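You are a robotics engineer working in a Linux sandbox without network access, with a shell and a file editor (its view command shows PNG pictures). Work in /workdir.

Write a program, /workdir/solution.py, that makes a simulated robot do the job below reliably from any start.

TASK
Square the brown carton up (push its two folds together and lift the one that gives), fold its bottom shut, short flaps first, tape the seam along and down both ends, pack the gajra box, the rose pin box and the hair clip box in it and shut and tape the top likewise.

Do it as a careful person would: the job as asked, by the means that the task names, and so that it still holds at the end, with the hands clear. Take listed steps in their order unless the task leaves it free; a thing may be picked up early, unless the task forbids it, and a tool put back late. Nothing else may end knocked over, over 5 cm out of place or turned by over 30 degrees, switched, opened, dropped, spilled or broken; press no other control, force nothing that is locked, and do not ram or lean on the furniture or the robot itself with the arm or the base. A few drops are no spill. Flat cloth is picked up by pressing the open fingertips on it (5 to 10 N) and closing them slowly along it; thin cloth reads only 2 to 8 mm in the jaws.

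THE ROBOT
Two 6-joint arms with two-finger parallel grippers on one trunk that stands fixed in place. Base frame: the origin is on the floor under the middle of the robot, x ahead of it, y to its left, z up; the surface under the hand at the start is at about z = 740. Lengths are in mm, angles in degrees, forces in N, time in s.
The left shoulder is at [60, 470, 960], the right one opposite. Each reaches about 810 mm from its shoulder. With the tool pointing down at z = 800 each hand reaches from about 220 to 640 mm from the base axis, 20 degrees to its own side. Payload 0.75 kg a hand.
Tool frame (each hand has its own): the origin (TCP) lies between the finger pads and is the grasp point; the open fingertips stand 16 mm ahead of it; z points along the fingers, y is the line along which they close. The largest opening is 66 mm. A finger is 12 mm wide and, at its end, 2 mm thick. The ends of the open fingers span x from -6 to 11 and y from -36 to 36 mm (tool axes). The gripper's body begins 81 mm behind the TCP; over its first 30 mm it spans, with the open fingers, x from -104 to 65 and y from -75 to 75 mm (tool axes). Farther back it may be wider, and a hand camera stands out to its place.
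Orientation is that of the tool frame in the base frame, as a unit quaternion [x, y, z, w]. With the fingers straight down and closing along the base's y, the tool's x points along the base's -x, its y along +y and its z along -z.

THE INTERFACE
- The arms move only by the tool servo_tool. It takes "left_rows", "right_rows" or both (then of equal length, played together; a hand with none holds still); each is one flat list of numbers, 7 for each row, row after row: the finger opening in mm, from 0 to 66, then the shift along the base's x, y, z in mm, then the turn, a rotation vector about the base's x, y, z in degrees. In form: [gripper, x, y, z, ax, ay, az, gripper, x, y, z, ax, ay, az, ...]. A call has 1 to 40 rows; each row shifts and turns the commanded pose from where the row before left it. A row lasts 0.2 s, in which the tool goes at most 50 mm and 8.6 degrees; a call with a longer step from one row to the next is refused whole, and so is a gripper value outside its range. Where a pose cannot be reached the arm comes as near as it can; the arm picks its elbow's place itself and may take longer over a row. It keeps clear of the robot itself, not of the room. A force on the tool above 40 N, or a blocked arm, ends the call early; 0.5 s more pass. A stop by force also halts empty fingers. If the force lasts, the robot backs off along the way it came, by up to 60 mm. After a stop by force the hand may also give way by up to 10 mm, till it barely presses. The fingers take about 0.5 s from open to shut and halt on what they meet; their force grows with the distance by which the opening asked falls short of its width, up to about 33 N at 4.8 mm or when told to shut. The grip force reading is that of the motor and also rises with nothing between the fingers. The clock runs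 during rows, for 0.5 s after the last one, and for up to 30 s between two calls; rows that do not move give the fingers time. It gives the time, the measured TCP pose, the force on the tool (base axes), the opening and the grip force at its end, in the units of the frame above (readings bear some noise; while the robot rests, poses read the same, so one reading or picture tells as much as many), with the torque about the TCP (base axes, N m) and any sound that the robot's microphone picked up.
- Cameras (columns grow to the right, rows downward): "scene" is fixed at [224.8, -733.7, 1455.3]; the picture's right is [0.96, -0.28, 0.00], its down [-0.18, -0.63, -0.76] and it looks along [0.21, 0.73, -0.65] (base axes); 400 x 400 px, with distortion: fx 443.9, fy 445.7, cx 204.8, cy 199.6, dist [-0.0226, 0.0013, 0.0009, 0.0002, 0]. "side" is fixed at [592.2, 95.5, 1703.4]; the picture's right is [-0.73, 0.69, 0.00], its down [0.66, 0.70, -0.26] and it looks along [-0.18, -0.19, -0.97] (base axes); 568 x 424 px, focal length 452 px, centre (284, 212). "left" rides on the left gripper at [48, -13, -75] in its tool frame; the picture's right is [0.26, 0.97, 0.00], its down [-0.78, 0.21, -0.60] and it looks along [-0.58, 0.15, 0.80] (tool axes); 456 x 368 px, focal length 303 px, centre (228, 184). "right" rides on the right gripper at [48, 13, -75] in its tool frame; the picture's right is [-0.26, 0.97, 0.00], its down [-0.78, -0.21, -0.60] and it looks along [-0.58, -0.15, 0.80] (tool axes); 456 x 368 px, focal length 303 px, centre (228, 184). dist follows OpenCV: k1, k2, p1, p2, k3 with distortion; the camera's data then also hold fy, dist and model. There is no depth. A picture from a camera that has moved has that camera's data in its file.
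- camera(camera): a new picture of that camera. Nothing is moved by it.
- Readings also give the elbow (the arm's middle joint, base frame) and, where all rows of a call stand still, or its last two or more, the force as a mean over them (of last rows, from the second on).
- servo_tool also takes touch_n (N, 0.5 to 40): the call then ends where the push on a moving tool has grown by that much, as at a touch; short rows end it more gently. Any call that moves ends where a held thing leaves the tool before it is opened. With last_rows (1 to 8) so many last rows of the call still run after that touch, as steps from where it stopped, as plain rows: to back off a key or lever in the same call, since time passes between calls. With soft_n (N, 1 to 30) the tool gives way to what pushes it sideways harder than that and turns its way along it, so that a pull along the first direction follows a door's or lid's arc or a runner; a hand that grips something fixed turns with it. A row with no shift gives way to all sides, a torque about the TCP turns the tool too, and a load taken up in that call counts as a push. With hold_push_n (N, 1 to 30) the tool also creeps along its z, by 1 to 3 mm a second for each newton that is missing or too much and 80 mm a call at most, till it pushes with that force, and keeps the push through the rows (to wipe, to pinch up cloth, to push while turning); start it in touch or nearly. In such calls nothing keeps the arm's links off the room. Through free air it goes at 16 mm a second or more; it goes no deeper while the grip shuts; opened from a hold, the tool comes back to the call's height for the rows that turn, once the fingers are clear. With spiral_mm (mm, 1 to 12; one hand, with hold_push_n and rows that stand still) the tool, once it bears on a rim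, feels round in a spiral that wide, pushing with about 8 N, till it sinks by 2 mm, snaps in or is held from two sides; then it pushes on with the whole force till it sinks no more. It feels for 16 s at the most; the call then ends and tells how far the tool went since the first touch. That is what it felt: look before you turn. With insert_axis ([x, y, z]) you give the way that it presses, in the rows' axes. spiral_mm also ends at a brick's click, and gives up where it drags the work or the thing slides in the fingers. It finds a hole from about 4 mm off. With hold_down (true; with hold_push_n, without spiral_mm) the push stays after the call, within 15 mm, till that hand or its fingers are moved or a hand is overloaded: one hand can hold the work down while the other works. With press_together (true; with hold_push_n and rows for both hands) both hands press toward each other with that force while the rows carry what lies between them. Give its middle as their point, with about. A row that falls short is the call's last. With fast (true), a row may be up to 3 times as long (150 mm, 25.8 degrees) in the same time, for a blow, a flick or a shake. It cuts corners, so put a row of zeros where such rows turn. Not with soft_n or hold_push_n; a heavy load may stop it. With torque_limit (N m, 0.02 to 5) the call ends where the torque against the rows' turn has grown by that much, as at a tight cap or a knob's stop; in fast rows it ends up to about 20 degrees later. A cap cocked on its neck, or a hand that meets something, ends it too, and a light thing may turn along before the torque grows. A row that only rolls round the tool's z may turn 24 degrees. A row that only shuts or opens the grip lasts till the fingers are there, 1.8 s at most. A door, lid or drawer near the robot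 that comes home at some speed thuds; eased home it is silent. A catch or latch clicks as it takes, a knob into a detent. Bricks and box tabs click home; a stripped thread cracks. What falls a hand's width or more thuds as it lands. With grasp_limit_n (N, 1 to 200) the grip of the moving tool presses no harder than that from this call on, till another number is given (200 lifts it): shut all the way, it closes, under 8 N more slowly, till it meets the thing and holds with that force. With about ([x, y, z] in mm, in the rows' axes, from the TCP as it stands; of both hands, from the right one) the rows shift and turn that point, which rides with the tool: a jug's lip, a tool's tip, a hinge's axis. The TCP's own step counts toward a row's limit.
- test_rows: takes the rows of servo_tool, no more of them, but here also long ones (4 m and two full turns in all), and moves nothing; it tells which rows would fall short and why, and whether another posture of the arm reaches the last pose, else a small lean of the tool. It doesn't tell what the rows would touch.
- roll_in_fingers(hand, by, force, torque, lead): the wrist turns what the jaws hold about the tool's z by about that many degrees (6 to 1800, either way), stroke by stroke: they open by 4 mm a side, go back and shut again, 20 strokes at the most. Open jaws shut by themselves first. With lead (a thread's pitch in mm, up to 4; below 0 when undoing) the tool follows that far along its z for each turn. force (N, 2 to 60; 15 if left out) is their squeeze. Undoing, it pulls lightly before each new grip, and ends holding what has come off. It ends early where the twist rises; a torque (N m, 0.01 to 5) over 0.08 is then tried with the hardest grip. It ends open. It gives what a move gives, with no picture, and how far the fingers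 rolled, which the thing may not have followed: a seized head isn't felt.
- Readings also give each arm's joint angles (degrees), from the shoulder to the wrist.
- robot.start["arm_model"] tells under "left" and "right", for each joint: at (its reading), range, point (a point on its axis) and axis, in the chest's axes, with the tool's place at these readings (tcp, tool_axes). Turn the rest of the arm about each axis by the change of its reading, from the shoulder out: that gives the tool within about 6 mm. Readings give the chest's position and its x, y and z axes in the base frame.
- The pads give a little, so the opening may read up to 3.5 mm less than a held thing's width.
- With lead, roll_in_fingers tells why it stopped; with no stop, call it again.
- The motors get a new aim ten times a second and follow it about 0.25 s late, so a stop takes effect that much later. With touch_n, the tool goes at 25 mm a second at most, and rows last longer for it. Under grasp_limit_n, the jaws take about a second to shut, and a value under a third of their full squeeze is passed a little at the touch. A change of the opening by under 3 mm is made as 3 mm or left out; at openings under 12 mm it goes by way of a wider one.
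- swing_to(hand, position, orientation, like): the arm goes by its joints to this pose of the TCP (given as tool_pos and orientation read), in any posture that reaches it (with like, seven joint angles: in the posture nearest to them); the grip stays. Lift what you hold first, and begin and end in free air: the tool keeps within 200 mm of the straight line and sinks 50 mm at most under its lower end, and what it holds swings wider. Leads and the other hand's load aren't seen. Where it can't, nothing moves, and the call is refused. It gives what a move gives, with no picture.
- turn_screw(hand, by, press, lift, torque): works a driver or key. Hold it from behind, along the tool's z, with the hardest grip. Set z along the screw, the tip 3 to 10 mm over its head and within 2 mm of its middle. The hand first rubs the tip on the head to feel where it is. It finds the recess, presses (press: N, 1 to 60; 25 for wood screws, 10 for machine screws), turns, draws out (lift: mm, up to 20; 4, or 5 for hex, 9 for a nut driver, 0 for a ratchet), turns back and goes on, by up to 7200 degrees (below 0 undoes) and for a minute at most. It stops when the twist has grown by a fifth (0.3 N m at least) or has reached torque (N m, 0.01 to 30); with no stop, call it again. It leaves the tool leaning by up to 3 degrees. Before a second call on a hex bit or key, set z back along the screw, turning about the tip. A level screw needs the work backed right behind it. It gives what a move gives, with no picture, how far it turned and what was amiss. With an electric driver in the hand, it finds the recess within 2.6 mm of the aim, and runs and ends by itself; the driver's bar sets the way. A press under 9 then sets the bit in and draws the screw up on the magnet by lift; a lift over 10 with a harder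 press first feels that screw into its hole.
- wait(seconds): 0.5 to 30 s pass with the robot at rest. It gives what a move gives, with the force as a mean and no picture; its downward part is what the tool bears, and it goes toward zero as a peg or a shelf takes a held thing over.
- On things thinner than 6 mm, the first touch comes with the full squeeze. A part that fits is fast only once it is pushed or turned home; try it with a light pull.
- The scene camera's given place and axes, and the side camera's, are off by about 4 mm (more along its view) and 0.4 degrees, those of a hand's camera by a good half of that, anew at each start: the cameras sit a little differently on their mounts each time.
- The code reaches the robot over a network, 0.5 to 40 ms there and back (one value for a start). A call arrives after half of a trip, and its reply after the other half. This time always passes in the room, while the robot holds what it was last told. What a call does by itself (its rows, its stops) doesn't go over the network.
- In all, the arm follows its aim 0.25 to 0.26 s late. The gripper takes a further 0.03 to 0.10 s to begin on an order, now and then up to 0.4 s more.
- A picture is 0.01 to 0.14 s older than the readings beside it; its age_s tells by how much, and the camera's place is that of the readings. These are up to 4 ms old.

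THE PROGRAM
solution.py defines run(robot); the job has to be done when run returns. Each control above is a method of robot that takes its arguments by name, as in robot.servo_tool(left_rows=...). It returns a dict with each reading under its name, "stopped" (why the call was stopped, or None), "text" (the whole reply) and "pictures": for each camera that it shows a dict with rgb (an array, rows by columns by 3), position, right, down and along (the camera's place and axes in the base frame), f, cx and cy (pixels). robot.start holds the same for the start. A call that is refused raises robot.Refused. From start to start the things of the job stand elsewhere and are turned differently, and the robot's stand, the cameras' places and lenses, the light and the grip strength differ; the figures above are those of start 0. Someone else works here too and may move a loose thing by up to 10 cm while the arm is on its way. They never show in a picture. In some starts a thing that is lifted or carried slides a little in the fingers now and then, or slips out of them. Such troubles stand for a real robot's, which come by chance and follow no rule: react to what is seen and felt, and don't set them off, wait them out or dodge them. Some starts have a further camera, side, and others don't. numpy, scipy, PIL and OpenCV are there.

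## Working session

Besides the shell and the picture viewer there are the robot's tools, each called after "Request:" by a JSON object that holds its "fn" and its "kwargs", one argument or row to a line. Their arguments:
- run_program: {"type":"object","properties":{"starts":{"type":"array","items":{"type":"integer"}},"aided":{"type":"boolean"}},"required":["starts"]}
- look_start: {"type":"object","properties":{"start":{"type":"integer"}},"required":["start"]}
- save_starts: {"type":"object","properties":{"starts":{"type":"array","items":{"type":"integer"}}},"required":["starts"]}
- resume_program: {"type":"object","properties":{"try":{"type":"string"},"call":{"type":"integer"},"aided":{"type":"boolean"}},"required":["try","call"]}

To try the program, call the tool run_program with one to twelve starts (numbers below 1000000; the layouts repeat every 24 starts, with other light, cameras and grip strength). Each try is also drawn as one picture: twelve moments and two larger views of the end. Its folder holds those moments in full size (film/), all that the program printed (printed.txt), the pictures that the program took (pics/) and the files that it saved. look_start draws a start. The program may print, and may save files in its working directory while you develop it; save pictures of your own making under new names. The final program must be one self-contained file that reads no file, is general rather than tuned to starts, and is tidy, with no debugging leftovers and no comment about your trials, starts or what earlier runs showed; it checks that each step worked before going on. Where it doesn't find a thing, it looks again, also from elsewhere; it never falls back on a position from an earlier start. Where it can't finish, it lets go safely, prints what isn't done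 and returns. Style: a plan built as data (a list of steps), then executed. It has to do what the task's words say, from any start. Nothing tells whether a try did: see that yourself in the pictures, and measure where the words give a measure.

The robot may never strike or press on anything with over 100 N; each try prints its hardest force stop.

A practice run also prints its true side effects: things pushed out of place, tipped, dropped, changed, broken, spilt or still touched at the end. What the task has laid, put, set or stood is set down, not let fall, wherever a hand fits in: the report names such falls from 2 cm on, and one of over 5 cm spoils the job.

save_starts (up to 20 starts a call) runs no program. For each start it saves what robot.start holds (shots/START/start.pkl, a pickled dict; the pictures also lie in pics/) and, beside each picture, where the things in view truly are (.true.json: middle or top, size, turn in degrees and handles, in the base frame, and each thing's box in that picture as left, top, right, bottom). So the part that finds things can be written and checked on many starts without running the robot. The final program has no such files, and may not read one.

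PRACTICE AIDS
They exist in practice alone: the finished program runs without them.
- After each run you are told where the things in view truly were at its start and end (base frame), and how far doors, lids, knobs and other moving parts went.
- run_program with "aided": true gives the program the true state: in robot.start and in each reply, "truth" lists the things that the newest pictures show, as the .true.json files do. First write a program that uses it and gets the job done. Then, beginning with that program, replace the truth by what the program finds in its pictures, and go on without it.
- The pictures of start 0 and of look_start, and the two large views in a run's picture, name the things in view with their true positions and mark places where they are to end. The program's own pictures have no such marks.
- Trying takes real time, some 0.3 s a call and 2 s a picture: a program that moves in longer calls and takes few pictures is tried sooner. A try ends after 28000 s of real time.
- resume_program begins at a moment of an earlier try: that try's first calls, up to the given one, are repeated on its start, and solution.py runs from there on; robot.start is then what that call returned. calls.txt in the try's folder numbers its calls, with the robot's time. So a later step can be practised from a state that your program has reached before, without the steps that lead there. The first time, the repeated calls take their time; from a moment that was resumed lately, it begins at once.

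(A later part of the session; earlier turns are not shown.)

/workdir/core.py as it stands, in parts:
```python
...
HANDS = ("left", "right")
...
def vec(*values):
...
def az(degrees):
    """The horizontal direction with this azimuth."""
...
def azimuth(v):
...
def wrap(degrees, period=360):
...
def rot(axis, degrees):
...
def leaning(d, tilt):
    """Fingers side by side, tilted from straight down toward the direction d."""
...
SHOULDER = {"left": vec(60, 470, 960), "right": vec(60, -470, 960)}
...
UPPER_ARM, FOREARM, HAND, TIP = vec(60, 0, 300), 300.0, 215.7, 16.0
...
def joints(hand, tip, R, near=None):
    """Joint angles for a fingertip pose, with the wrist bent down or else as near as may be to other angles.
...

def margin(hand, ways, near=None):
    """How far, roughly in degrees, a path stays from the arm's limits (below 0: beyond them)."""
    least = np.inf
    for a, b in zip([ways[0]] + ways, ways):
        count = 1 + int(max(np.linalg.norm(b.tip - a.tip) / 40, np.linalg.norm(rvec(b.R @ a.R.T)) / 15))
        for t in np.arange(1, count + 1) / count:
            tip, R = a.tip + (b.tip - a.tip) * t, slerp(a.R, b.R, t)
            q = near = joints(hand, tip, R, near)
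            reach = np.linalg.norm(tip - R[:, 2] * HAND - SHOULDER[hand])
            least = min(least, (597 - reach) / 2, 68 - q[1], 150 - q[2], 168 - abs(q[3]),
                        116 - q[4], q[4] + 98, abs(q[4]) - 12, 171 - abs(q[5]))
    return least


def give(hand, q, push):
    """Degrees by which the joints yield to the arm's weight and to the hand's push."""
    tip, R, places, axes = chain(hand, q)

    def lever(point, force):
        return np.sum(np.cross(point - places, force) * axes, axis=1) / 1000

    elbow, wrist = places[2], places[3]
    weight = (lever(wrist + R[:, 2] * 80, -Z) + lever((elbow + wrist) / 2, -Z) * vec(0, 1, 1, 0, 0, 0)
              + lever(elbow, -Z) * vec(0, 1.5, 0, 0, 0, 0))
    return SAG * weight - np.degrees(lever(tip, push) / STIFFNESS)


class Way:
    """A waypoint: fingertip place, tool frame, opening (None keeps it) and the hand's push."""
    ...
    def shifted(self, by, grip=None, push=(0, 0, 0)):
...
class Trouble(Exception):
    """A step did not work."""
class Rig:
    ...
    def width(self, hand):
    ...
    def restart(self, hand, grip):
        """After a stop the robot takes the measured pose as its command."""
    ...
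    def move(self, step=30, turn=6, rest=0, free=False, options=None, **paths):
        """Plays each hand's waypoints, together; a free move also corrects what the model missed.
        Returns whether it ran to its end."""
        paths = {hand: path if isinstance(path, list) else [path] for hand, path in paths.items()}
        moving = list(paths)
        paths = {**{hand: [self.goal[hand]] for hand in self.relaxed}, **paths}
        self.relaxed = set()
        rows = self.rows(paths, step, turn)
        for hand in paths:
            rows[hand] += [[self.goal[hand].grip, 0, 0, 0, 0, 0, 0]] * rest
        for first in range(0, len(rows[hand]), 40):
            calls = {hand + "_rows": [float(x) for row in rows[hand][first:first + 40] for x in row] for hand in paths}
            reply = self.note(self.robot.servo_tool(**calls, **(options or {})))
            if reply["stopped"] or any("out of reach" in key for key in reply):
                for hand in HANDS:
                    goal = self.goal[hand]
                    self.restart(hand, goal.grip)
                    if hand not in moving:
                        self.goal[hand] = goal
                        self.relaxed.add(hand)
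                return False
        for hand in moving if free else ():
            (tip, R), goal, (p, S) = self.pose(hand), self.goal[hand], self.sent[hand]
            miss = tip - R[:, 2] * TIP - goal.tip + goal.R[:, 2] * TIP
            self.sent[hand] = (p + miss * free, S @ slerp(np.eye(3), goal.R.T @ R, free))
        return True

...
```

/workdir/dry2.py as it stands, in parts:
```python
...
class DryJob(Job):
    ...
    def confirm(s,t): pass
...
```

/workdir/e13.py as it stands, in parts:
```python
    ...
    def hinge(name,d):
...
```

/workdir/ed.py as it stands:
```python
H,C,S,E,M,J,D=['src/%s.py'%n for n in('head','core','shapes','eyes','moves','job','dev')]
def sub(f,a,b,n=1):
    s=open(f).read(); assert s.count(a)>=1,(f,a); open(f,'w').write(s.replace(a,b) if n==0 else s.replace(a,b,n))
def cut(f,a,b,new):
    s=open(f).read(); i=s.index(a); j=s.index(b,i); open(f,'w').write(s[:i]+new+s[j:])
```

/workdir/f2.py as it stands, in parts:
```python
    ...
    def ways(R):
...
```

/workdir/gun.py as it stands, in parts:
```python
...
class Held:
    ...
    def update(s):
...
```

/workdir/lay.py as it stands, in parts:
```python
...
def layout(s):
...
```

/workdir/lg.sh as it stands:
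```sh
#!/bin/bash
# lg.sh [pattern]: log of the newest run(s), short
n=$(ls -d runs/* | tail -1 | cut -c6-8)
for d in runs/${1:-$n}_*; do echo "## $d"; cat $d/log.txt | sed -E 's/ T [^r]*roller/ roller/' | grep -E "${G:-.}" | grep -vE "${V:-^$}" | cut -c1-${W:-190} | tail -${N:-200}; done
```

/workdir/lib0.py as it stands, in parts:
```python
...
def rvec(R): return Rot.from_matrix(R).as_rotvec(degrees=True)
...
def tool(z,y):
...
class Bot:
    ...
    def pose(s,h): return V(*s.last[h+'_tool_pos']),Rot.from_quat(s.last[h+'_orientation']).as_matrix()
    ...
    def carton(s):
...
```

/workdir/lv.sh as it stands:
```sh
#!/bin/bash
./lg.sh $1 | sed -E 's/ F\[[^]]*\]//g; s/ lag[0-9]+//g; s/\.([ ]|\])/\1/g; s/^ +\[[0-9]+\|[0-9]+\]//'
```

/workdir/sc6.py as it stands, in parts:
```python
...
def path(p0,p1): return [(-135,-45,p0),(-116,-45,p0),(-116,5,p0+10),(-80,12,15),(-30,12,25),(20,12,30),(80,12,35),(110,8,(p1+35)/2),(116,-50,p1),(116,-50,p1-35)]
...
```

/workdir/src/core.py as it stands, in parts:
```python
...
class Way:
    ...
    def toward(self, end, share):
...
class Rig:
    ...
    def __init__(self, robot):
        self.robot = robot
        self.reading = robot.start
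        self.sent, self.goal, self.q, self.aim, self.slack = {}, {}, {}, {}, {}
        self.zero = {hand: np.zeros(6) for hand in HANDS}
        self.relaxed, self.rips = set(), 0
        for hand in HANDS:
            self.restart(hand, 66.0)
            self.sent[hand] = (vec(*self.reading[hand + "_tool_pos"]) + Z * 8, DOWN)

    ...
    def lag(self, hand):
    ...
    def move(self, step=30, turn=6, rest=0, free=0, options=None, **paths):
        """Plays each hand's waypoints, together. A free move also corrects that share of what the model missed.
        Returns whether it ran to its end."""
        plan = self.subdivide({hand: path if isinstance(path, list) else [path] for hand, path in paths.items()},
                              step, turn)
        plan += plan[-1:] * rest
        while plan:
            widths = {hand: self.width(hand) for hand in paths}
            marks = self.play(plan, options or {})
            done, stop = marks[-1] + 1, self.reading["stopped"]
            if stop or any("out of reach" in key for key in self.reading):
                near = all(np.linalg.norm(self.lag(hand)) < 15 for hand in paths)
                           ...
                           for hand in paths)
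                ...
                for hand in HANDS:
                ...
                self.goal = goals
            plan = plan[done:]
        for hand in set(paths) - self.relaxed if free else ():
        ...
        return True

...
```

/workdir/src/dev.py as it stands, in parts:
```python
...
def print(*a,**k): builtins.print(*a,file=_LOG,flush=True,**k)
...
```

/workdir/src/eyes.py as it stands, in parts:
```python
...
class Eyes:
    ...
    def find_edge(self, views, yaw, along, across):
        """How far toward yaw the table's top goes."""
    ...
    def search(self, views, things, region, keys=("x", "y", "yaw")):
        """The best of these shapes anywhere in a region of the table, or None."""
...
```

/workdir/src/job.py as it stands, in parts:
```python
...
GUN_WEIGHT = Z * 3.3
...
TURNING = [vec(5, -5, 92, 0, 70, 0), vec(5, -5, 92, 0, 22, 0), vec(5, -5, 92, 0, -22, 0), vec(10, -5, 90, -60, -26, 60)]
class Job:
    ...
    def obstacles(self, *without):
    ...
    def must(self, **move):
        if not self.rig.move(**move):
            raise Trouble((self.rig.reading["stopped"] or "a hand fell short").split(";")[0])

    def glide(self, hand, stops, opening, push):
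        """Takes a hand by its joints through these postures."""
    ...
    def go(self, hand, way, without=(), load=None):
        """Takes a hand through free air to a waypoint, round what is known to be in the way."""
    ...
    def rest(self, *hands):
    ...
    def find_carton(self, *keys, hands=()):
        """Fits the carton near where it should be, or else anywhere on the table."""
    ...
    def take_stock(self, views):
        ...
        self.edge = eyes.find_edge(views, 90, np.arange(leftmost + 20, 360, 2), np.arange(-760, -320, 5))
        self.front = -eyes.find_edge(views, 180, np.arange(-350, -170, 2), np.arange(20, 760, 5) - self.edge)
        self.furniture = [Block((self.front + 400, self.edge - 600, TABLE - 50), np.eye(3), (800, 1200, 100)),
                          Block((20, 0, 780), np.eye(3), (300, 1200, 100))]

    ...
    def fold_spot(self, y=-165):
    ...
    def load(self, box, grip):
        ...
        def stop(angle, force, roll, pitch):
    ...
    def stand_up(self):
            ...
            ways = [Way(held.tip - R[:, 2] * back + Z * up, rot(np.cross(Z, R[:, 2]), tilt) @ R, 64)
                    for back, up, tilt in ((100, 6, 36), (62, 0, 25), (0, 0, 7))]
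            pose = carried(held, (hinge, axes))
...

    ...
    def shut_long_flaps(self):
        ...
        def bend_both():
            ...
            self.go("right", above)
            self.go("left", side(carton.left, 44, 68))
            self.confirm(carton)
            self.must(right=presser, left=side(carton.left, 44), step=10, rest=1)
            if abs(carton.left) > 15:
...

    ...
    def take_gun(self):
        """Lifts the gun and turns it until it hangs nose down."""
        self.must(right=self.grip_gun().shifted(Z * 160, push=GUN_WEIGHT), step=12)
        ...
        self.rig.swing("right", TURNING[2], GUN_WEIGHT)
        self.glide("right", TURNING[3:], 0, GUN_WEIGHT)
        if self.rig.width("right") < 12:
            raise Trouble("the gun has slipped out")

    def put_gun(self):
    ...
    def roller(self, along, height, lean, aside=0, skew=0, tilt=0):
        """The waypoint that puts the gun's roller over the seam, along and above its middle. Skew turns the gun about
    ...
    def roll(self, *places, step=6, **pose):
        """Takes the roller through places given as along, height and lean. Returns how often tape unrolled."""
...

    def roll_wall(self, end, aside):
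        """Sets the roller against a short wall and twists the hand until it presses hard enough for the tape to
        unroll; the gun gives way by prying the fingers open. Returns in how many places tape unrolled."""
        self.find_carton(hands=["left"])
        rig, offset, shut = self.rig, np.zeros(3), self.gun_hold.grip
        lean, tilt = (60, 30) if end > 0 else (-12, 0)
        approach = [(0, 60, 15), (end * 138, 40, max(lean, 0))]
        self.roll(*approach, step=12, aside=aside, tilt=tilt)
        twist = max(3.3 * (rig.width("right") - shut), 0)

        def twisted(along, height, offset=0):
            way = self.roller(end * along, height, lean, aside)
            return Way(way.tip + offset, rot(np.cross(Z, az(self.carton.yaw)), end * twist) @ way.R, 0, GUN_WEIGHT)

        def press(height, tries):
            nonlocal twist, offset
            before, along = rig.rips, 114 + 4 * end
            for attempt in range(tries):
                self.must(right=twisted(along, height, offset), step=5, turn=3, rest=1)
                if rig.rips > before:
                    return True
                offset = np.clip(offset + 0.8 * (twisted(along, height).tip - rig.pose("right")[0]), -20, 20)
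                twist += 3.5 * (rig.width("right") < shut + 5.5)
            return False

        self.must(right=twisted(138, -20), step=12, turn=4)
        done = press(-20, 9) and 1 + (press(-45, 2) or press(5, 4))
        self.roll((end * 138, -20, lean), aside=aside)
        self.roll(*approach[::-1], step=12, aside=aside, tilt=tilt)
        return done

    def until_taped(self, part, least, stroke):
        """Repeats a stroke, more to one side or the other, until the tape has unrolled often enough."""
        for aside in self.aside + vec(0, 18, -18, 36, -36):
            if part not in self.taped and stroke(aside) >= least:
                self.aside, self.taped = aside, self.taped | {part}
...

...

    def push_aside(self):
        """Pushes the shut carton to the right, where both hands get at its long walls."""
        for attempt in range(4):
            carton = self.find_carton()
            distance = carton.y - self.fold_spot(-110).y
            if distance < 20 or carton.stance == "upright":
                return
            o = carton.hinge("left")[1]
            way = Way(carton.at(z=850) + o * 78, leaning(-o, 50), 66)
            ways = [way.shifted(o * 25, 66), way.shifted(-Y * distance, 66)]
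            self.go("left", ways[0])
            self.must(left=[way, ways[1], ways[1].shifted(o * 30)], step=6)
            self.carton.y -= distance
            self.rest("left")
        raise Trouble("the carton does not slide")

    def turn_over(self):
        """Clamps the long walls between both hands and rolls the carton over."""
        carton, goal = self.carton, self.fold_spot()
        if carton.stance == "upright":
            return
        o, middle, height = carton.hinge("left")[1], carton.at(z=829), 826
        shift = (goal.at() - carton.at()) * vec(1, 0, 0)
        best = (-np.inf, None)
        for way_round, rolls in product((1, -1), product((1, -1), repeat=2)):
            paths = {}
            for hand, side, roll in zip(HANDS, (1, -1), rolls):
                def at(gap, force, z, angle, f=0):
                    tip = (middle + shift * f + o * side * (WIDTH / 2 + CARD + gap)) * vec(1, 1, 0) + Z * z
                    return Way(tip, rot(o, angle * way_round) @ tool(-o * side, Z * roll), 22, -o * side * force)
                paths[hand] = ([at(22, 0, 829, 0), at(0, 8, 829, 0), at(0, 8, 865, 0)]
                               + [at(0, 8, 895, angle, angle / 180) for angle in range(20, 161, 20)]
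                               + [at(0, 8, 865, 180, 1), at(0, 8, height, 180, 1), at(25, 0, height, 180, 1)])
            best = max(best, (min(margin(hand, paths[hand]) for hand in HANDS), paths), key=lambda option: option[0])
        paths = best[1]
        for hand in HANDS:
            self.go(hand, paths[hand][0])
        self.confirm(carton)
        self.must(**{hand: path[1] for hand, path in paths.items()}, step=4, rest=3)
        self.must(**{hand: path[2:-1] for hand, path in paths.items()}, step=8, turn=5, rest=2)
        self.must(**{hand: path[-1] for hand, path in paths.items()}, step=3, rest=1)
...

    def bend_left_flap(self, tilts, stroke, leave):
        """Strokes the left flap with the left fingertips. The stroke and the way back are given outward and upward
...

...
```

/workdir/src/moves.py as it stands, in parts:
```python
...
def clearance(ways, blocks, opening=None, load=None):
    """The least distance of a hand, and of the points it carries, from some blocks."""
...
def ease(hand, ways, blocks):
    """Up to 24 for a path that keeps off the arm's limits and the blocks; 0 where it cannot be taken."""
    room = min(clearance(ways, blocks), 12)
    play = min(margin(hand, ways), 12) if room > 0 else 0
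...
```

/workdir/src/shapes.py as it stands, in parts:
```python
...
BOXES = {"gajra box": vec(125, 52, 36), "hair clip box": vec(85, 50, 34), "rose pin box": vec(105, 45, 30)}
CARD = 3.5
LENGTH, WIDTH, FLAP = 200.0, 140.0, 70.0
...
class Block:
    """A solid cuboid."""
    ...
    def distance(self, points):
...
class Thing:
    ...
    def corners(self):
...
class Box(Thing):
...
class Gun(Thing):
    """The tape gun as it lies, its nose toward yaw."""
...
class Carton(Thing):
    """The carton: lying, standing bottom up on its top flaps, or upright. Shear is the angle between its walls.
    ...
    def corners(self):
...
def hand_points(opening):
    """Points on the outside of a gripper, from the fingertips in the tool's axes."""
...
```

```bash
cd /workdir && cat > e36.py <<'EOF'
from ed import *
cut(J,"    def roll_wall(","    def until_taped(",'''    def roll_wall(self, end, aside):
        """Sets the roller against a short wall and presses until the tape unrolls: at the near wall by moving in, at
        the far one by twisting the hand. The gun gives way by prying the fingers open. Returns in how many places tape
        unrolled."""
        self.find_carton(hands=["left"])
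        rig, offset, shut = self.rig, np.zeros(3), self.gun_hold.grip
        along, lean, tilt, advance, turn = (116, 60, 30, 6, 0) if end > 0 else (110, -12, 0, 0, 3.5)
        approach = [(0, 60, 15), (end * 138, 40, max(lean, 0))]
        self.roll(*approach, step=12, aside=aside, tilt=tilt)
        twist = max(3.3 * (rig.width("right") - shut), 0)

        def twisted(along, height, offset=0):
            way = self.roller(end * along, height, lean, aside)
            return Way(way.tip + offset, rot(np.cross(Z, az(self.carton.yaw)), end * twist) @ way.R, 0, GUN_WEIGHT)

        def press(height, tries):
            nonlocal along, twist, offset
            before = rig.rips
            for attempt in range(tries):
                self.must(right=twisted(along, height, offset), step=5, turn=3, rest=1)
                if rig.rips > before:
                    return True
                offset = np.clip(offset + 0.8 * (twisted(along, height).tip - rig.pose("right")[0]), -20, 20)
                pried = rig.width("right") - shut
                if pried < 5.5 and np.linalg.norm(rig.lag("right")) < 45:
                    along, twist = along - advance, max(twist + turn, 3.3 * pried)
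            return False

        self.must(right=twisted(138, -20), step=12, turn=4)
        done = press(-20, 9) and 1 + (press(-45, 2) or press(5, 4))
        self.roll((end * 138, -20, lean), aside=aside)
        self.roll(*approach[::-1], step=12, aside=aside, tilt=tilt)
        return done

''')
EOF
python3 e36.py; ./b.py 99_0 28 last=28 plain=1 x=5 hands="['right']"
```

```text
try 099_start0 call 501
```

Request:
{"fn": "resume_program", "kwargs": {
  "try": "099_start0",
  "call": 501,
  "aided": true
}}

```text
start 0: the program ran to its end; ended at 1292 s after 38 calls; force stops 0; side effects: carton back top is still touched; tape gun is still touched; picture: runs/101_start0/film.png
truly, at the start (base frame, mm): gajra box middle [310.0, 107.0, 758.0], turned 60.0 degrees; brown carton inside top [397.0, -149.0, 813.0], turned -125.0 degrees; rose pin box middle [439.0, 51.0, 755.0], turned -34.0 degrees; hair clip box middle [628.0, 142.0, 757.0], turned -115.0 degrees; brown carton left bottom flap middle [384.0, -103.0, 748.0], turned to 0.0 degrees (shut 90.0, open 0.0); brown carton front bottom flap middle [363.0, -125.0, 742.0], turned to 0.0 degrees (shut 90.0, open 0.0); brown carton back bottom flap middle [283.0, -240.0, 751.0], turned to 0.0 degrees (shut 90.0, open 0.0); brown carton left wall middle [447.0, -147.0, 748.0], turned to 2.0 degrees (shut 90.0, open 0.0); brown carton right bottom flap middle [268.0, -266.0, 744.0], turned to -0.0 degrees (shut 90.0, open 0.0); brown carton back wall middle [349.0, -286.0, 751.0], turned to 178.0 degrees (shut 90.0, open 0.0); brown carton right wall middle [332.0, -311.0, 744.0], turned to 2.0 degrees (shut 90.0, open 0.0); brown carton left top flap middle [510.0, -192.0,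 748.0], turned to 0.0 degrees (shut 90.0, open 0.0); brown carton front top flap middle [496.0, -219.0, 742.0], turned to 0.0 degrees (shut 90.0, open 0.0); brown carton back top flap middle [416.0, -333.0, 751.0], turned to 0.0 degrees (shut 90.0, open 0.0); brown carton right top flap middle [395.0, -356.0, 744.0], turned to -0.0 degrees (shut 90.0, open 0.0); red tape gun middle [416.0, -457.0, 769.0], turned 11.0 degrees
truly, at the end (base frame, mm): brown carton middle [343.0, -89.0, 787.0], turned 161.0 degrees; brown carton back top flap middle [374.0, 14.0, 833.0], turned to 90.3 degrees (shut 90.0, open 0.0); brown carton back wall middle [386.0, 48.0, 787.0], turned to 91.6 degrees (shut 90.0, open 0.0); red tape gun middle [368.0, -49.0, 1061.0], turned 10.0 degrees; brown carton right top flap middle [302.0, 1.0, 829.0], turned to 90.0 degrees (shut 90.0, open 0.0); brown carton left top flap middle [427.0, -43.0, 829.0], turned to 90.0 degrees (shut 90.0, open 0.0); brown carton front top flap middle [354.0, -56.0, 833.0], turned to 90.3 degrees (shut 90.0, open 0.0); brown carton right wall middle [268.0, 12.0, 787.0], turned to 88.4 degrees (shut 90.0, open 0.0); brown carton left wall middle [461.0, -54.0, 787.0], turned to 88.4 degrees (shut 90.0, open 0.0); carton leaflet middle [695.0, -189.0, 873.0], turned -91.0 degrees
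truly, parts that move: brown carton left bottom flap turns from 90 (shut) to 0 (open) degrees: 0 at the start, 0 to 0 on the way, 0 at the end; brown carton front bottom flap turns from 90 (shut) to 0 (open) degrees: 0 at the start, 0 to 0 on the way, 0 at the end; brown carton back bottom flap turns from 90 (shut) to 0 (open) degrees: 0 at the start, 0 to 0 on the way, 0 at the end; brown carton left wall turns from 90 (shut) to 0 (open) degrees: 2 at the start, 2 to 88.4 on the way, 88.4 at the end; brown carton right bottom flap turns from 90 (shut) to 0 (open) degrees: -0 at the start, -0 to -0 on the way, -0 at the end; brown carton back wall turns from 90 (shut) to 0 (open) degrees: 178 at the start, 91.6 to 178 on the way, 91.6 at the end; brown carton right wall turns from 90 (shut) to 0 (open) degrees: 2 at the start, 2 to 88.4 on the way, 88.4 at the end; brown carton left top flap turns from 90 (shut) to 0 (open) degrees: 0 at the start, 0 to 90 on the way, 90 at the end
```

```bash
cd /workdir; ./lv.sh | cut -c1-200
```

```text
## runs/101_start0
== 28 near_only  [1245|503] R[568 -77 1095] e[2 -4 3] g22 roller[-153 -7 69] lean-5 sw3 tw1 rel[0 -5 0] in[-188 40 -25]
  carton 374,-21,161 sh90 f90,90,90,90 err 10,-0,-2 T 364,-20,162 sh92 f90,90,90,90
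   HEARD snap rip
  roll_top (-42, 10, 60, 118) 0 rips 6 g22
  carton 371,-23,161 sh90 f90,90,90,90 err 6,-3,-2 T 364,-20,162 sh92 f90,90,90,90
   HEARD snap
 R[ 96 75 1014] e[0 -3 1] g22 roller[148 3 46] lean61 sw5 tw-2 rel[1 -5 -0] in[-180 42 -26]
 R[101 87 955] e[1 -2 3] g22 roller[146 4 -12] lean61 sw2 tw-2 rel[1 -5 -0] in[-180 42 -26]
 R[122 79 950] e[1 -3 -2] g22 roller[124 1 -17] lean60 sw1 tw-1 rel[0 -5 -0] in[-181 41 -26]
 R[127 79 951] e[2 -3 -2] g22 roller[120 3 -17] lean60 sw1 tw-1 rel[0 -5 0] in[-180 41 -25]
 R[130 79 952] e[0 -2 -2] g22 roller[117 5 -15] lean60 sw2 tw-2 rel[0 -5 -0] in[-180 42 -26]
 R[130 77 952] e[-7 -1 -1] g22 roller[118 5 -17] lean59 sw2 tw-2 rel[0 -5 0] in[-180 41 -26]
   HEARD rip
 R[133 76 952] e[-16 1 -1] g22 roller[117 4 -20] lean58 sw2 tw-2 rel[-0 -4 1] in[-181 41 -26]
   HEARD rip
 R[134 75 930] e[-15 0 2] g22 roller[116 3 -42] lean58 sw2 tw-2 rel[-0 -4 1] in[-181 41 -26]
 R[102 86 949] e[2 -3 -2] g22 roller[150 -2 -22] lean59 sw0 tw0 rel[-1 -4 1] in[-181 42 -26]
   HEARD snap
 R[357 -25 1106] e[3 -4 2] g22 roller[5 -5 72] lean13 sw7 tw3 rel[-1 -4 2] in[-186 41 -25]
  roll_wall 1 0 rips 2 g22
== PAUSE [1292|539] R[357 -25 1106] e[3 -4 2] g22 roller[5 -5 72] lean13 sw7 tw3 rel[-1 -4 2] in[-186 41 -25]
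real 121s
```

```bash
cd /workdir && grep -h SHORT runs/*/log.txt | sed -E 's/[0-9.]+/N/g' | sort | uniq -c | sort -rn | head; grep -h STOPPED runs/*/log.txt | sed -E 's/[0-9.]+/N/g' | sort | uniq -c | sort -rn | head -12; for s in 6 11; do grep -m3 -B3 -A4 SHORT runs/09[89]_start$s/log.txt | cut -c1-230; done
```

```text
     20    SHORT right row N (row N: joint N at its end (N is at the shoulder); short by N mm and N degrees)
      8    SHORT right row N (row N: the arm would meet the robot's body; short by N mm and N degrees)
      5    SHORT right row N (row N: joint N, N at its end (N is at the shoulder); short by N mm and N degrees)
      3    SHORT left  row N (row N: the arm would meet the robot's body; short by N mm and N degrees)
      2    SHORT right row N (row N: the arm can't take that pose from this posture; short by N mm and N degrees)
      1    SHORT left  row N (row N: the arm would meet the other arm; short by N mm and N degrees)
     19    STOPPED None
     12    STOPPED stopped in row N (right hand): the force on the tool passed its limit at N N (the readings are from after the stop); the commanded pose is now the measured one
     10    STOPPED stopped in row N (right hand): the force on the tool passed its limit at N N (the readings are from after the
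      6    STOPPED stopped in row N (right hand): the held thing left the tool; the commanded pose is now the measured one
      3    STOPPED stopped in row N (right hand): the force on the tool change
      2    STOPPED stopped in row N (right hand): the force on the tool changed by as much as was asked; the
      2    STOPPED stopped in row N (right hand): the arm was blocked; the commanded pose is now the measured one
      2    STOPPED stopped in row N (left hand): the held thing left the tool; the commanded pose is now the measured one
      2    STOPPED stopped in row N (left hand): the force on the tool passed its limit at N N (the readings are from after the stop); the commanded pose is now the measured one
      1    STOPPED stopped in row N (right hand): the force on the tool passed its limit at N N (the readings are from after th
      1    STOPPED stopped in row N (right hand): the arm was blocked (hand on the other arm); the commanded pose is now the meas
      1    STOPPED stopped in row N (right hand): the arm was blocked (hand on something outside); the comman
== 13 end_taping  [604|239] L[373 31 910] e[-1 1 5] F[0 -1 30] g50 lag33 R[344 -12 1145] e[0 -1 -4] F[-3 -2 -4] g22 lag35 T 358,-21,160 sh89 f90,90,90,90 roller[16. -5. 53.] lean11 sw5 tw-0 rel[-2. -1. 4.] in[-183. 33. -24.]
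== 14 push_aside  [643|251] T 359,-21,161 sh89 f90,90,90,90
== 15 turn_over  [658|258] T 332,-94,160 sh89 f90,90,90,90
   SHORT right row 2 (row 2: the arm would meet the robot's body; short by 3.0 mm and 0.0 degrees)
!! TROUBLE ['turn_over:1728', 'must:944']
   [684|267] L[393 -30 828] e[0 0 0] F[3 4 0] g22 lag33 R[343 -169 827] e[0 0 0] F[-2 -4 0] g22 lag26 T 366,-98,162 sh89 f90,90,90,90
Trying to turn the carton over: a hand fell short.
   SHORT right row 1 (row 1: the arm would meet the robot's body; short by 17.0 mm and 1.0 degrees)
   SHORT right row 1 (row 1: the arm would meet the robot's body; short by 17.0 mm and 0.0 degrees)
   HEARD thud
== 14 push_aside  [713|279] T 393,-123,177 sh89 f90,90,90,90
== 15 turn_over  [713|281] T 393,-123,177 sh89 f90,90,90,90
== 16 open_flap  [758|294] T 354,-126,179 sh91 f-0,0,0,1
== 4 slide_flat  [155|54] T 437,-185,-111 sh2
== 5 squeeze_open  [183|63] T 418,-181,-87 sh2
== 6 stand_up  [234|83] T 419,-155,-87 sh49
   SHORT right row 3 (row 3: the arm would meet the robot's body; short by 5.0 mm and 1.0 degrees)
!! TROUBLE ['stand_up:1349', 'must:944']
   [244|89] R[302 -193 854] e[0 0 0] F[0 0 1] g66 T 418,-156,-87 sh49
Trying to square the carton up: a hand fell short.
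== 2 find_stance  [261|97] T 419,-155,-87 sh49
--
== 4 slide_flat  [261|99] T 419,-155,-87 sh49
== 5 squeeze_open  [261|101] T 419,-155,-87 sh49
== 6 stand_up  [261|101] T 419,-155,-87 sh49
   SHORT right row 3 (row 3: the arm would meet the robot's body; short by 5.0 mm and 1.0 degrees)
!! TROUBLE ['stand_up:1349', 'must:944']
   [271|107] R[303 -195 853] e[0 0 0] F[0 0 1] g66 T 418,-156,-87 sh49
Trying to square the carton up: a hand fell short.
== 2 find_stance  [288|115] T 419,-155,-87 sh49
--
== 4 slide_flat  [288|117] T 419,-155,-87 sh49
== 5 squeeze_open  [288|119] T 419,-155,-87 sh49
== 6 stand_up  [288|119] T 419,-155,-87 sh49
   SHORT right row 3 (row 3: the arm would meet the robot's body; short by 7.0 mm and 2.0 degrees)
!! TROUBLE ['stand_up:1349', 'must:944']
   [298|125] R[301 -194 853] e[0 0 0] F[1 0 1] g66 T 418,-156,-87 sh49
Trying to square the carton up: a hand fell short.
== 2 find_stance  [315|133] T 419,-155,-87 sh49
```

```bash
cd /workdir; sed -n 1,200p dry2.py | cut -c1-260
```

```text
#!/usr/bin/env python3
"""dry2.py [layouts...] [last=N]: kinematic dry run of the plan with perfect vision"""
import sys,pickle,glob,time,traceback,lay
exec(''.join(open(f'src/{f}.py').read() for f in('head','core','shapes','eyes','moves','job','main')))
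np.set_printoptions(precision=0,suppress=True,linewidth=200)
TAB={0:(208,224,602,-186),1:(250,175,652,-228),2:(255,270,637,-227),3:(208,224,602,-180),4:(208,220,566,-183),5:(255,118,651,-280),6:(252,271,642,-135),7:(255,272,619,-130),8:(208,224,596,-180),9:(250,224,622,-145),10:(254,273,650,-125),11:(255,221,638,-153),1
OPT={k:eval(v) for k,v in(a.split('=') for a in sys.argv[1:] if '=' in a)}
NOTE=[]; V=OPT.get('v',0)
class Bot:
    def __init__(s,d): s.start=pickle.load(open(f'shots/{d}/start.pkl','rb'))
class DryRig(Rig):
    held=3.5
    def pose(s,h): return (s.goal[h].tip,s.goal[h].R) if h in s.goal else Rig.pose(s,h)
    def angles(s,h): return s.q[h] if h in s.q else Rig.angles(s,h)
    def width(s,h): return max(s.goal[h].grip,s.held)
    def force(s,h): return -s.goal[h].push
    def move(s,step=30,turn=6,rest=0,free=False,options=None,**paths):
        for h,ws in paths.items():
            ws=ws if isinstance(ws,list) else [ws]; m=margin(h,[s.goal[h]]+ws,s.q[h]); q0=s.q[h]
            for w in s.subdivide({h:ws},step,turn): s.command(h,w[h]); last=w[h]
            s.goal[h]=last
            if not free: s.lastmove=last.tip
            fr=[f for f in traceback.extract_stack() if f.name not in('must','move','go','glide','rest','shift','grip','pinch','release','back_off','roll')][-1]
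            if m<OPT.get('m',0): NOTE.append(f'{fr.name}:{h[0]}{"~" if free else ""}{m:.0f}'+(f' {q0}->{s.q[h]}' if V else ''))
            c=clearance(ws,JOB.obstacles(JOB.carton,*JOB.boxes.values(),JOB.gun)[1:],66)
            if c<0: NOTE.append(f'{fr.name}:{h[0]} hits {c:.0f}')
        return True
    def swing(s,h,q,push=0): s.q[h]=q; s.goal[h]=Way(*chain(h,q)[:2],s.goal[h].grip)
_route=route
def route(hand,first,last,blocks,opening,load=None):
    st=_route(hand,first,last,blocks,opening,load); c=clearance([Way(*chain(hand,q)[:2]) for q in joint_path(hand,st)],blocks,opening,load)
    if c<0: NOTE.append(f'{[f for f in traceback.extract_stack() if f.name not in("route","go","rest")][-1].name}:{hand[0]} route {c:.0f}')
    return st
class DryJob(Job):
    def find_box(s,n,*a): s.rig.held=BOXES[n][1]; return s.boxes[n]
    def find_gun(s,*a): s.rig.held=21; return s.gun
    def pinch(s,h,surely=1): s.rig.held=3.5; Job.pinch(s,h)
    def confirm(s,t): pass
    def find_flaps(s): return s.carton
    def take_box(s,h,n,c): s.rig.held=BOXES[n][1]; return Job.take_box(s,h,n,c)
    def find_carton(s,*k,**ch):
        if s.carton.stance=='lying' and s.carton.shear==55: s.carton.shear=OPT.get('sh',48)
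        return s.carton
    def roll_top(s,st,aside=0): Job.roll_top(s,st,aside); return 9
    def roll_wall(s,end,aside): Job.roll_wall(s,end,aside); return 9
    def calibrate(s):
        near = sorted(s.boxes.values(), key=lambda box: box.x)[:2]
        targets = {"left": (near[0].at() + near[1].at() + s.carton.at(-120)) / 3, "right": s.carton.at(-30)}
        for h in HANDS: s.look_round(h,targets[h])
    def pull_closer(s,b):
        Job.pull_closer(s,b); NOTE.append('pull'); b.x,b.y,_=s.rig.lastmove
def dry(n):
    global JOB
    T=lay.layout(n); job=JOB=DryJob(Bot(n)); job.rig=job.eyes.rig=DryRig(job.rig.robot); job.rig.reading=dict(job.rig.reading,heard='rip '*12)
    job.eyes.close_look=lambda h,t:t; job.eyes.views=lambda:[]; job.eyes.view=lambda c:None; job.eyes.sight_along=lambda c:(lambda n:replace(n,swing=OPT.get('sw',0)*(n.z>c.hinge('left')[0][2]+44),aside=3.3*OPT.get('sw',0)*(n.z>c.hinge('left')[0][2]+44)))
    job.front,job.edge,lx,ly=TAB[n]; job.leaflet=Leaflet(lx,ly,0)
    for b in BOXES: job.boxes[b]=Box(*T[b]['centre'][:2],T[b]['yaw'],b,BOXES[b])
    g=T.get('red tape gun'); job.gun=Gun(*g['centre'][:2],g['yaw']) if g else Gun(job.front+200,job.edge-690,2)
    t=T['brown carton left wall']; u=np.cross(Z,-vec(*t['axis'])); c=vec(*t['pivot'])-u*30; job.carton=Carton(c[0],c[1],wrap(azimuth(u)+90,180)-90)
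    job.furniture=[Block((job.front+400,job.edge-600,TABLE-50),np.eye(3),(800,1200,100)),Block((20,0,780),np.eye(3),(300,1200,100))]
    job.rest()
    t0=time.time(); out=[]
    for i,(step,*args) in list(enumerate(s for _,st in PLAN for s in st))[1:OPT.get('last',99)+1]:
        NOTE.clear(); t1=time.time()
        try: getattr(job,step.__name__)(*args)
        except Exception as e:
            out.append(f'{i} FAIL {e!r}'); 
            if not isinstance(e,Trouble): traceback.print_exc()
            break
        if time.time()-t1>8: NOTE.append(f'{time.time()-t1:.0f}s')
        if NOTE and i>=OPT.get('first',0): out.append(f'{i} '+', '.join(NOTE))
    print(f'L{n} ({time.time()-t0:.0f}s)',' | '.join(out),flush=True)
if __name__=='__main__':
    from multiprocessing import Pool
    Pool(2).map(dry,[int(a) for a in sys.argv[1:] if '=' not in a] or range(24),1)
```

```bash
cd /workdir && cat > t11.py <<'EOF'
import pickle,glob,sys
exec(''.join(open(f'src/{f}.py').read() for f in('head','core','shapes','eyes','moves','job','main')))
np.set_printoptions(precision=0,suppress=True,linewidth=200)
P=Block((20,0,780),np.eye(3),(300,1200,100))
for d,ns in (('099_start6',(267,)),('099_start11',(89,107,125))):
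    SN,SH=pickle.load(open(f'runs/{d}/data.pkl','rb'))
    for n,cam,r,T in SH:
        if n in ns:
            R=Rotation.from_quat(r['right_orientation']).as_matrix(); tip=vec(*r['right_tool_pos'])+R[:,2]*TIP
            hp=hand_points(r['right_grip_width']); pts=tip+hp@R.T; ds=P.distance(pts); i=ds.argmin()
            print(d,n,tip,'z',R[:,2].round(2).tolist(),'x',R[:,0].round(2).tolist(),'min',ds.min().round(),hp[i],pts[i],r['right_joint angles'])
EOF
python3 t11.py; grep -n "table" runs/099_start11/log.txt runs/099_start6/log.txt | cut -c1-250; sed -n 86,90p runs/099_start11/calls.txt | cut -c1-400
```

```text
099_start6 267 [ 317. -156.  824.] z [0.21, 0.98, -0.01] x [0.98, -0.21, -0.04] min 10.0 [-108.   22. -151.] [ 180. -281.  808.] [26.0, 45.9, 0.0, 138.0, 127.9, 91.7, 89.0]
099_start11 89 [ 300. -194.  846.] z [0.84, -0.14, -0.52] x [-0.18, -0.98, -0.02] min 9.0 [  33.   75. -111.] [ 162. -203.  839.] [79.3, 20.9, 0.0, 129.4, -74.4, 62.5, 57.7]
099_start11 107 [ 300. -196.  845.] z [0.84, -0.14, -0.52] x [-0.18, -0.98, -0.02] min 8.0 [  33.   75. -111.] [ 163. -205.  838.] [79.2, 21.2, 0.0, 129.5, -74.4, 62.6, 57.5]
099_start11 125 [ 298. -195.  845.] z [0.84, -0.14, -0.53] x [-0.18, -0.98, -0.02] min 9.0 [  33.   75. -111.] [ 161. -204.  839.] [79.4, 20.9, 0.0, 129.4, -73.7, 62.4, 57.0]
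runs/099_start11/log.txt:3:  table 252,223 leaflet 632,-156 carton 436,-186,-111 sh2 T 437,-185,-111 sh2 [0. 0. 0. 0. 0. 0.] [0. 0. 0. 0. 0. 0.]
runs/099_start11/log.txt:5:  table 250,224 leaflet 630,-156 carton 434,-184,-111 sh2 T 437,-185,-111 sh2 [ 0.8  0.4 -0.5 -3.6  1.9 -0.6] [ 0.3 -0.3  0.1 -1.3  1.7 -1.2]
runs/099_start11/log.txt:7:== 3 clear_table  [112|40] T 437,-185,-111 sh2
runs/099_start11/log.txt:17:== 3 clear_table  [261|99] T 419,-155,-87 sh49
runs/099_start11/log.txt:26:== 3 clear_table  [288|117] T 419,-155,-87 sh49
runs/099_start11/log.txt:35:== 3 clear_table  [315|135] T 419,-155,-87 sh49
runs/099_start11/log.txt:44:== 3 clear_table  [342|153] T 419,-155,-87 sh49
runs/099_start6/log.txt:2:  table 248,273 leaflet 638,-132 carton 398,-122,-60 sh2 T 402,-123,-60 sh2 [0. 0. 0. 0. 0. 0.] [0. 0. 0. 0. 0. 0.]
runs/099_start6/log.txt:4:  table 252,272 leaflet 640,-132 carton 400,-121,-60 sh2 T 402,-123,-60 sh2 [ 1.3  0.1 -0.  -2.9 -0.6  0.7] [-2.   0.1  0.1  4.1  1.2 -2.3]
runs/099_start6/log.txt:6:== 3 clear_table  [112|40] T 402,-123,-60 sh2
86 242.9 s camera
87 242.9 s camera
88 244.2 s servo_tool
89 244.2 s camera
90 245.5 s servo_tool
```

```bash
cd /workdir && cat > e37.py <<'EOF'
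from ed import *
# shortfalls
cut(C,"            done, stop = marks[-1] + 1","            plan = plan[done:]",'''            done = marks[-1] + 1
            self.stop = self.reading["stopped"] or "".join(str(self.reading[key]) for key in self.reading if "out of reach" in key)
            if self.stop:
                short = [float(mm) + 2 * float(turn) for mm, turn in re.findall(r"short by (\\S+) mm and (\\S+)", self.stop)]
                kept = all(self.goal[hand].grip > 0 or widths[hand] < 1 or self.width(hand) > max(0.6 * widths[hand], 1)
                           for hand in paths)
                goals, self.relaxed = dict(self.goal), set(HANDS)
                for hand in HANDS:
                    self.restart(hand, goals[hand].grip)
                if not (max(short) < 16 if short else "left the tool" in self.stop and kept):
                    self.goal.update({hand: goals[hand] for hand in HANDS if hand not in paths})
                    return False
                row = re.search(r"row (\\d+)", self.stop)
                done = marks[min(int(row[1]), len(marks)) - 1] + 1 if row else done
                self.goal = goals
''')
sub(C,"self.relaxed, self.rips = set(), 0","self.relaxed, self.rips, self.stop = set(), 0, \"\"")
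sub(C,"        Returns whether it ran to its end.\"\"\"","        Returns whether it ran to its end; it goes on where a row fell only a little short.\"\"\"")
sub(J,'''raise Trouble((self.rig.reading["stopped"] or "a hand fell short").split(";")[0])''','''raise Trouble(self.rig.stop.split(";")[0])''')
# subdivided checks
cut(C,"def margin(","def give(",'''def densely(ways):
    """The waypoints, with more in between."""
    yield ways[0]
    for a, b in zip(ways, ways[1:]):
        count = 1 + int(max(np.linalg.norm(b.tip - a.tip) / 30, np.linalg.norm(rvec(b.R @ a.R.T)) / 15))
        yield from (a.toward(b, (i + 1) / count) for i in range(count))


def margin(hand, ways, near=None):
    """How far, roughly in degrees, a path stays from the arm's limits (below 0: beyond them)."""
    least = np.inf
    for way in densely(ways):
        q = near = joints(hand, way.tip, way.R, near)
        reach = np.linalg.norm(way.tip - way.R[:, 2] * HAND - SHOULDER[hand])
        least = min(least, (597 - reach) / 2, 68 - q[1], 150 - q[2], 168 - abs(q[3]),
                    116 - q[4], q[4] + 98, abs(q[4]) - 12, 171 - abs(q[5]))
    return least


''')
sub(M,"room = min(clearance(ways, blocks), 12)","room = min(clearance(densely(ways), blocks), 12)")
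sub(J,"Block((20, 0, 780), np.eye(3), (300, 1200, 100))","Block((20, 0, 780), np.eye(3), (320, 1200, 120))")
sub('dry2.py',"(300,1200,100)","(320,1200,120)")
sub(J,"((100, 6, 36), (62, 0, 25), (0, 0, 7))","((100, 6, 40), (62, 0, 31), (0, 0, 7))")
# front edge
sub(J,'''        self.front = -eyes.find_edge(views, 180, np.arange(-350, -170, 2), np.arange(20, 760, 5) - self.edge)
''','''        nearest = min(thing.corners()[:, 0].min() for thing in (self.carton, self.gun, *self.boxes.values()))
        self.front = -eyes.find_edge(views, 180, np.arange(-np.clip(nearest, 220, 350), -170, 2), np.arange(20, 760, 5) - self.edge)
''')
# side pinch from above
sub(J,'''            self.go("left", side(carton.left, 44, 68))
            self.confirm(carton)
''','''            self.go("left", side(carton.left, 44, 68).shifted(Z * 35, 44))
            self.confirm(carton)
            self.must(left=side(carton.left, 44, 68), step=10)
''')
# push and flip
cut(J,"    def push_aside(","    def bend_left_flap(",'''    def push_aside(self):
        """Pushes the shut carton to the right, where both hands get at its long walls."""
        def beside(carton, gap):
            o = carton.hinge("left")[1]
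            return Way(carton.at(z=850) + o * (78 + gap), leaning(-o, 50), 66)

        spot = self.fold_spot(-110)
        for attempt in range(4):
            carton = self.find_carton()
            if carton.y < spot.y + 20 or carton.stance == "upright":
                return
            goal = replace(carton, x=spot.x, y=spot.y, yaw=176)
            self.go("left", beside(carton, 25))
            self.must(left=[beside(carton, 0), beside(goal, 0), beside(goal, 30)], step=6)
            self.carton = goal
            self.rest("left")
        raise Trouble("the carton does not slide")

    def turn_over(self):
        """Clamps the long walls between both hands and rolls the carton over."""
        carton, goal = self.carton, self.fold_spot()
        if carton.stance == "upright":
            return
        o, middle, height = carton.hinge("left")[1], carton.at(z=829), 826
        shift = (goal.at() - carton.at()) * vec(1, 0, 0)
        best = (-np.inf, None)
        for way_round, rolls in product((1, -1), product((1, -1), repeat=2)):
            paths = {}
            for hand, side, roll in zip(HANDS, (1, -1), rolls):
                def at(gap, force, z, angle, f=0):
                    tip = (middle + shift * f + o * side * (WIDTH / 2 + CARD + gap)) * vec(1, 1, 0) + Z * z
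                    return Way(tip, rot(o, angle * way_round) @ tool(-o * side, Z * roll), 22, -o * side * force)
                paths[hand] = ([at(22, 0, 829, 0), at(0, 8, 829, 0), at(0, 8, 865, 0)]
                               + [at(0, 8, 895, angle, angle / 180) for angle in range(20, 161, 20)]
                               + [at(0, 8, 865, 180, 1), at(0, 8, height, 180, 1), at(25, 0, height, 180, 1)])
            play = sum(min(margin(hand, path), clearance(path, self.obstacles(carton)[1:]), 20) for hand, path in paths.items())
            best = max(best, (play, paths), key=lambda option: option[0])
        paths = best[1]
        for hand in HANDS:
            self.go(hand, paths[hand][0])
        self.confirm(carton)
        self.must(**{hand: path[1] for hand, path in paths.items()}, step=4, rest=3)
        self.must(**{hand: path[2:-1] for hand, path in paths.items()}, step=8, turn=5, rest=2)
        self.carton, self.taped = Carton(goal.x, carton.y, carton.yaw, "upright", 90), set()
        self.must(**{hand: path[-1] for hand, path in paths.items()}, step=3, rest=1)
        self.rest()
        self.find_carton()

''')
# loosen
sub(J,'''        self.glide("right", TURNING[3:], 0, GUN_WEIGHT)
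''','''        self.glide("right", TURNING[3:], 0, GUN_WEIGHT)
        for squeeze in (12, 200):
            self.must(right=self.rig.goal["right"], rest=5, options={"grasp_limit_n": squeeze})
''')
sub(J,'"""Lifts the gun and turns it until it hangs nose down."""','"""Lifts the gun, turns it nose down and eases the grip for a moment, so that it hangs straight."""')
EOF
python3 e37.py; grep -n -E "== 1[12]|nose|TROUBLE" runs/099_start9/log.txt | head -8 | cut -c1-200; python3 - <<'EOF'
import sys; sys.path.insert(0,'/workdir')
import lay,numpy as np
exec(''.join(open(f'/workdir/src/{f}.py').read() for f in('head','core','shapes')))
import re
TAB=eval(re.search(r'TAB=(\{.*\})',open('/workdir/dry2.py').read())[1])
out=[]
for n in range(24):
    T=lay.layout(n); th=[Box(*T[b]['centre'][:2],T[b]['yaw'],b,BOXES[b]) for b in BOXES]
    g=T.get('red tape gun')
    if g: th.append(Gun(*g['centre'][:2],g['yaw']))
    t=T['brown carton left wall']; u=np.cross(Z,-vec(*t['axis'])); c=vec(*t['pivot'])-u*30; th.append(Carton(c[0],c[1],wrap(azimuth(u)+90,180)-90))
    out.append(int(min(t.corners()[:,0].min() for t in th)-TAB[n][0]))
print(out)
EOF
OMP_NUM_THREADS=1 ./dry2.py | sort -V | cut -c1-330
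```

```text
16:== 11 tack_seam  [424|163] L[292 -4 910] e[-3 -4 5] F[0 -1 22] g66 T 376,-26,161 sh89 f90,90,90,90
18:  nose -89,12 sw12 376,-26,161 sh89 f90,90,90,90 roller[-51. 93. 65.] lean13 sw32 tw-10 rel[ 1. -39. 0.] in[-178. 38. -22.]
19:  nose -9,3 sw-1 376,-26,161 sh89 f90,90,90,90 roller[-60. 8. 38.] lean15 sw5 tw-3 rel[-1. -40. -0.] in[-177. 37. -24.]
20:  nose 1,2 sw3 376,-26,161 sh89 f90,90,90,90 roller[-60. -3. 35.] lean15 sw2 tw-1 rel[-1. -39. 1.] in[-177. 37. -24.]
23:== 12 tape_seam  [488|195] L[391 26 912] e[-1 0 7] F[-1 0 29] g50 lag52 R[559 -75 1141] e[-1 -4 3] F[-6 -3 -7] g22 lag33 T 374,-24,159 sh89 f90,90,90,90 roller[-137. -5. 62.] lean-5 sw1 tw-2 rel[-1
37:!! TROUBLE ['g:1935', 'roll_wall:1617', 'roll:1587', 'must:944']
47:!! TROUBLE ['shut_long_flaps:1511', 'must:944']
57:!! TROUBLE ['shut_long_flaps:1511', 'must:944']
[-11, 9, 11, 24, 66, 54, -36, 8, 51, 8, 24, 13, 54, 22, 46, 20, 35, -29, 1, -38, 28, 23, 54, 27]
L0 (16s) 3 pull
L1 (14s) 
L2 (13s) 
L3 (15s) 
L4 (13s) 
L5 (15s) 3 pull, pull
L6 (11s) 18 pack:r~-4 | 20 pack:r~-4 | 22 pack:r~-4
L7 (13s) 
L8 (13s) 
L9 (12s) 
L10 (14s) 3 pull
L11 (11s) 
L12 (13s) 
L13 (11s) 
L14 (14s) 
L15 (11s) 3 pull, pull | 18 pack:r~-4 | 20 pack:r~-4 | 22 pack:r~-4
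L16 (13s) 
L17 (10s) 3 pull | 18 pack:r~-4 | 20 pack:r~-4 | 22 pack:r~-4
L18 (12s) 
L19 (12s) 
L20 (12s) 18 pack:r~-4 | 22 pack:r~-4
L21 (13s) 
L22 (15s) 
L23 (11s) 
```

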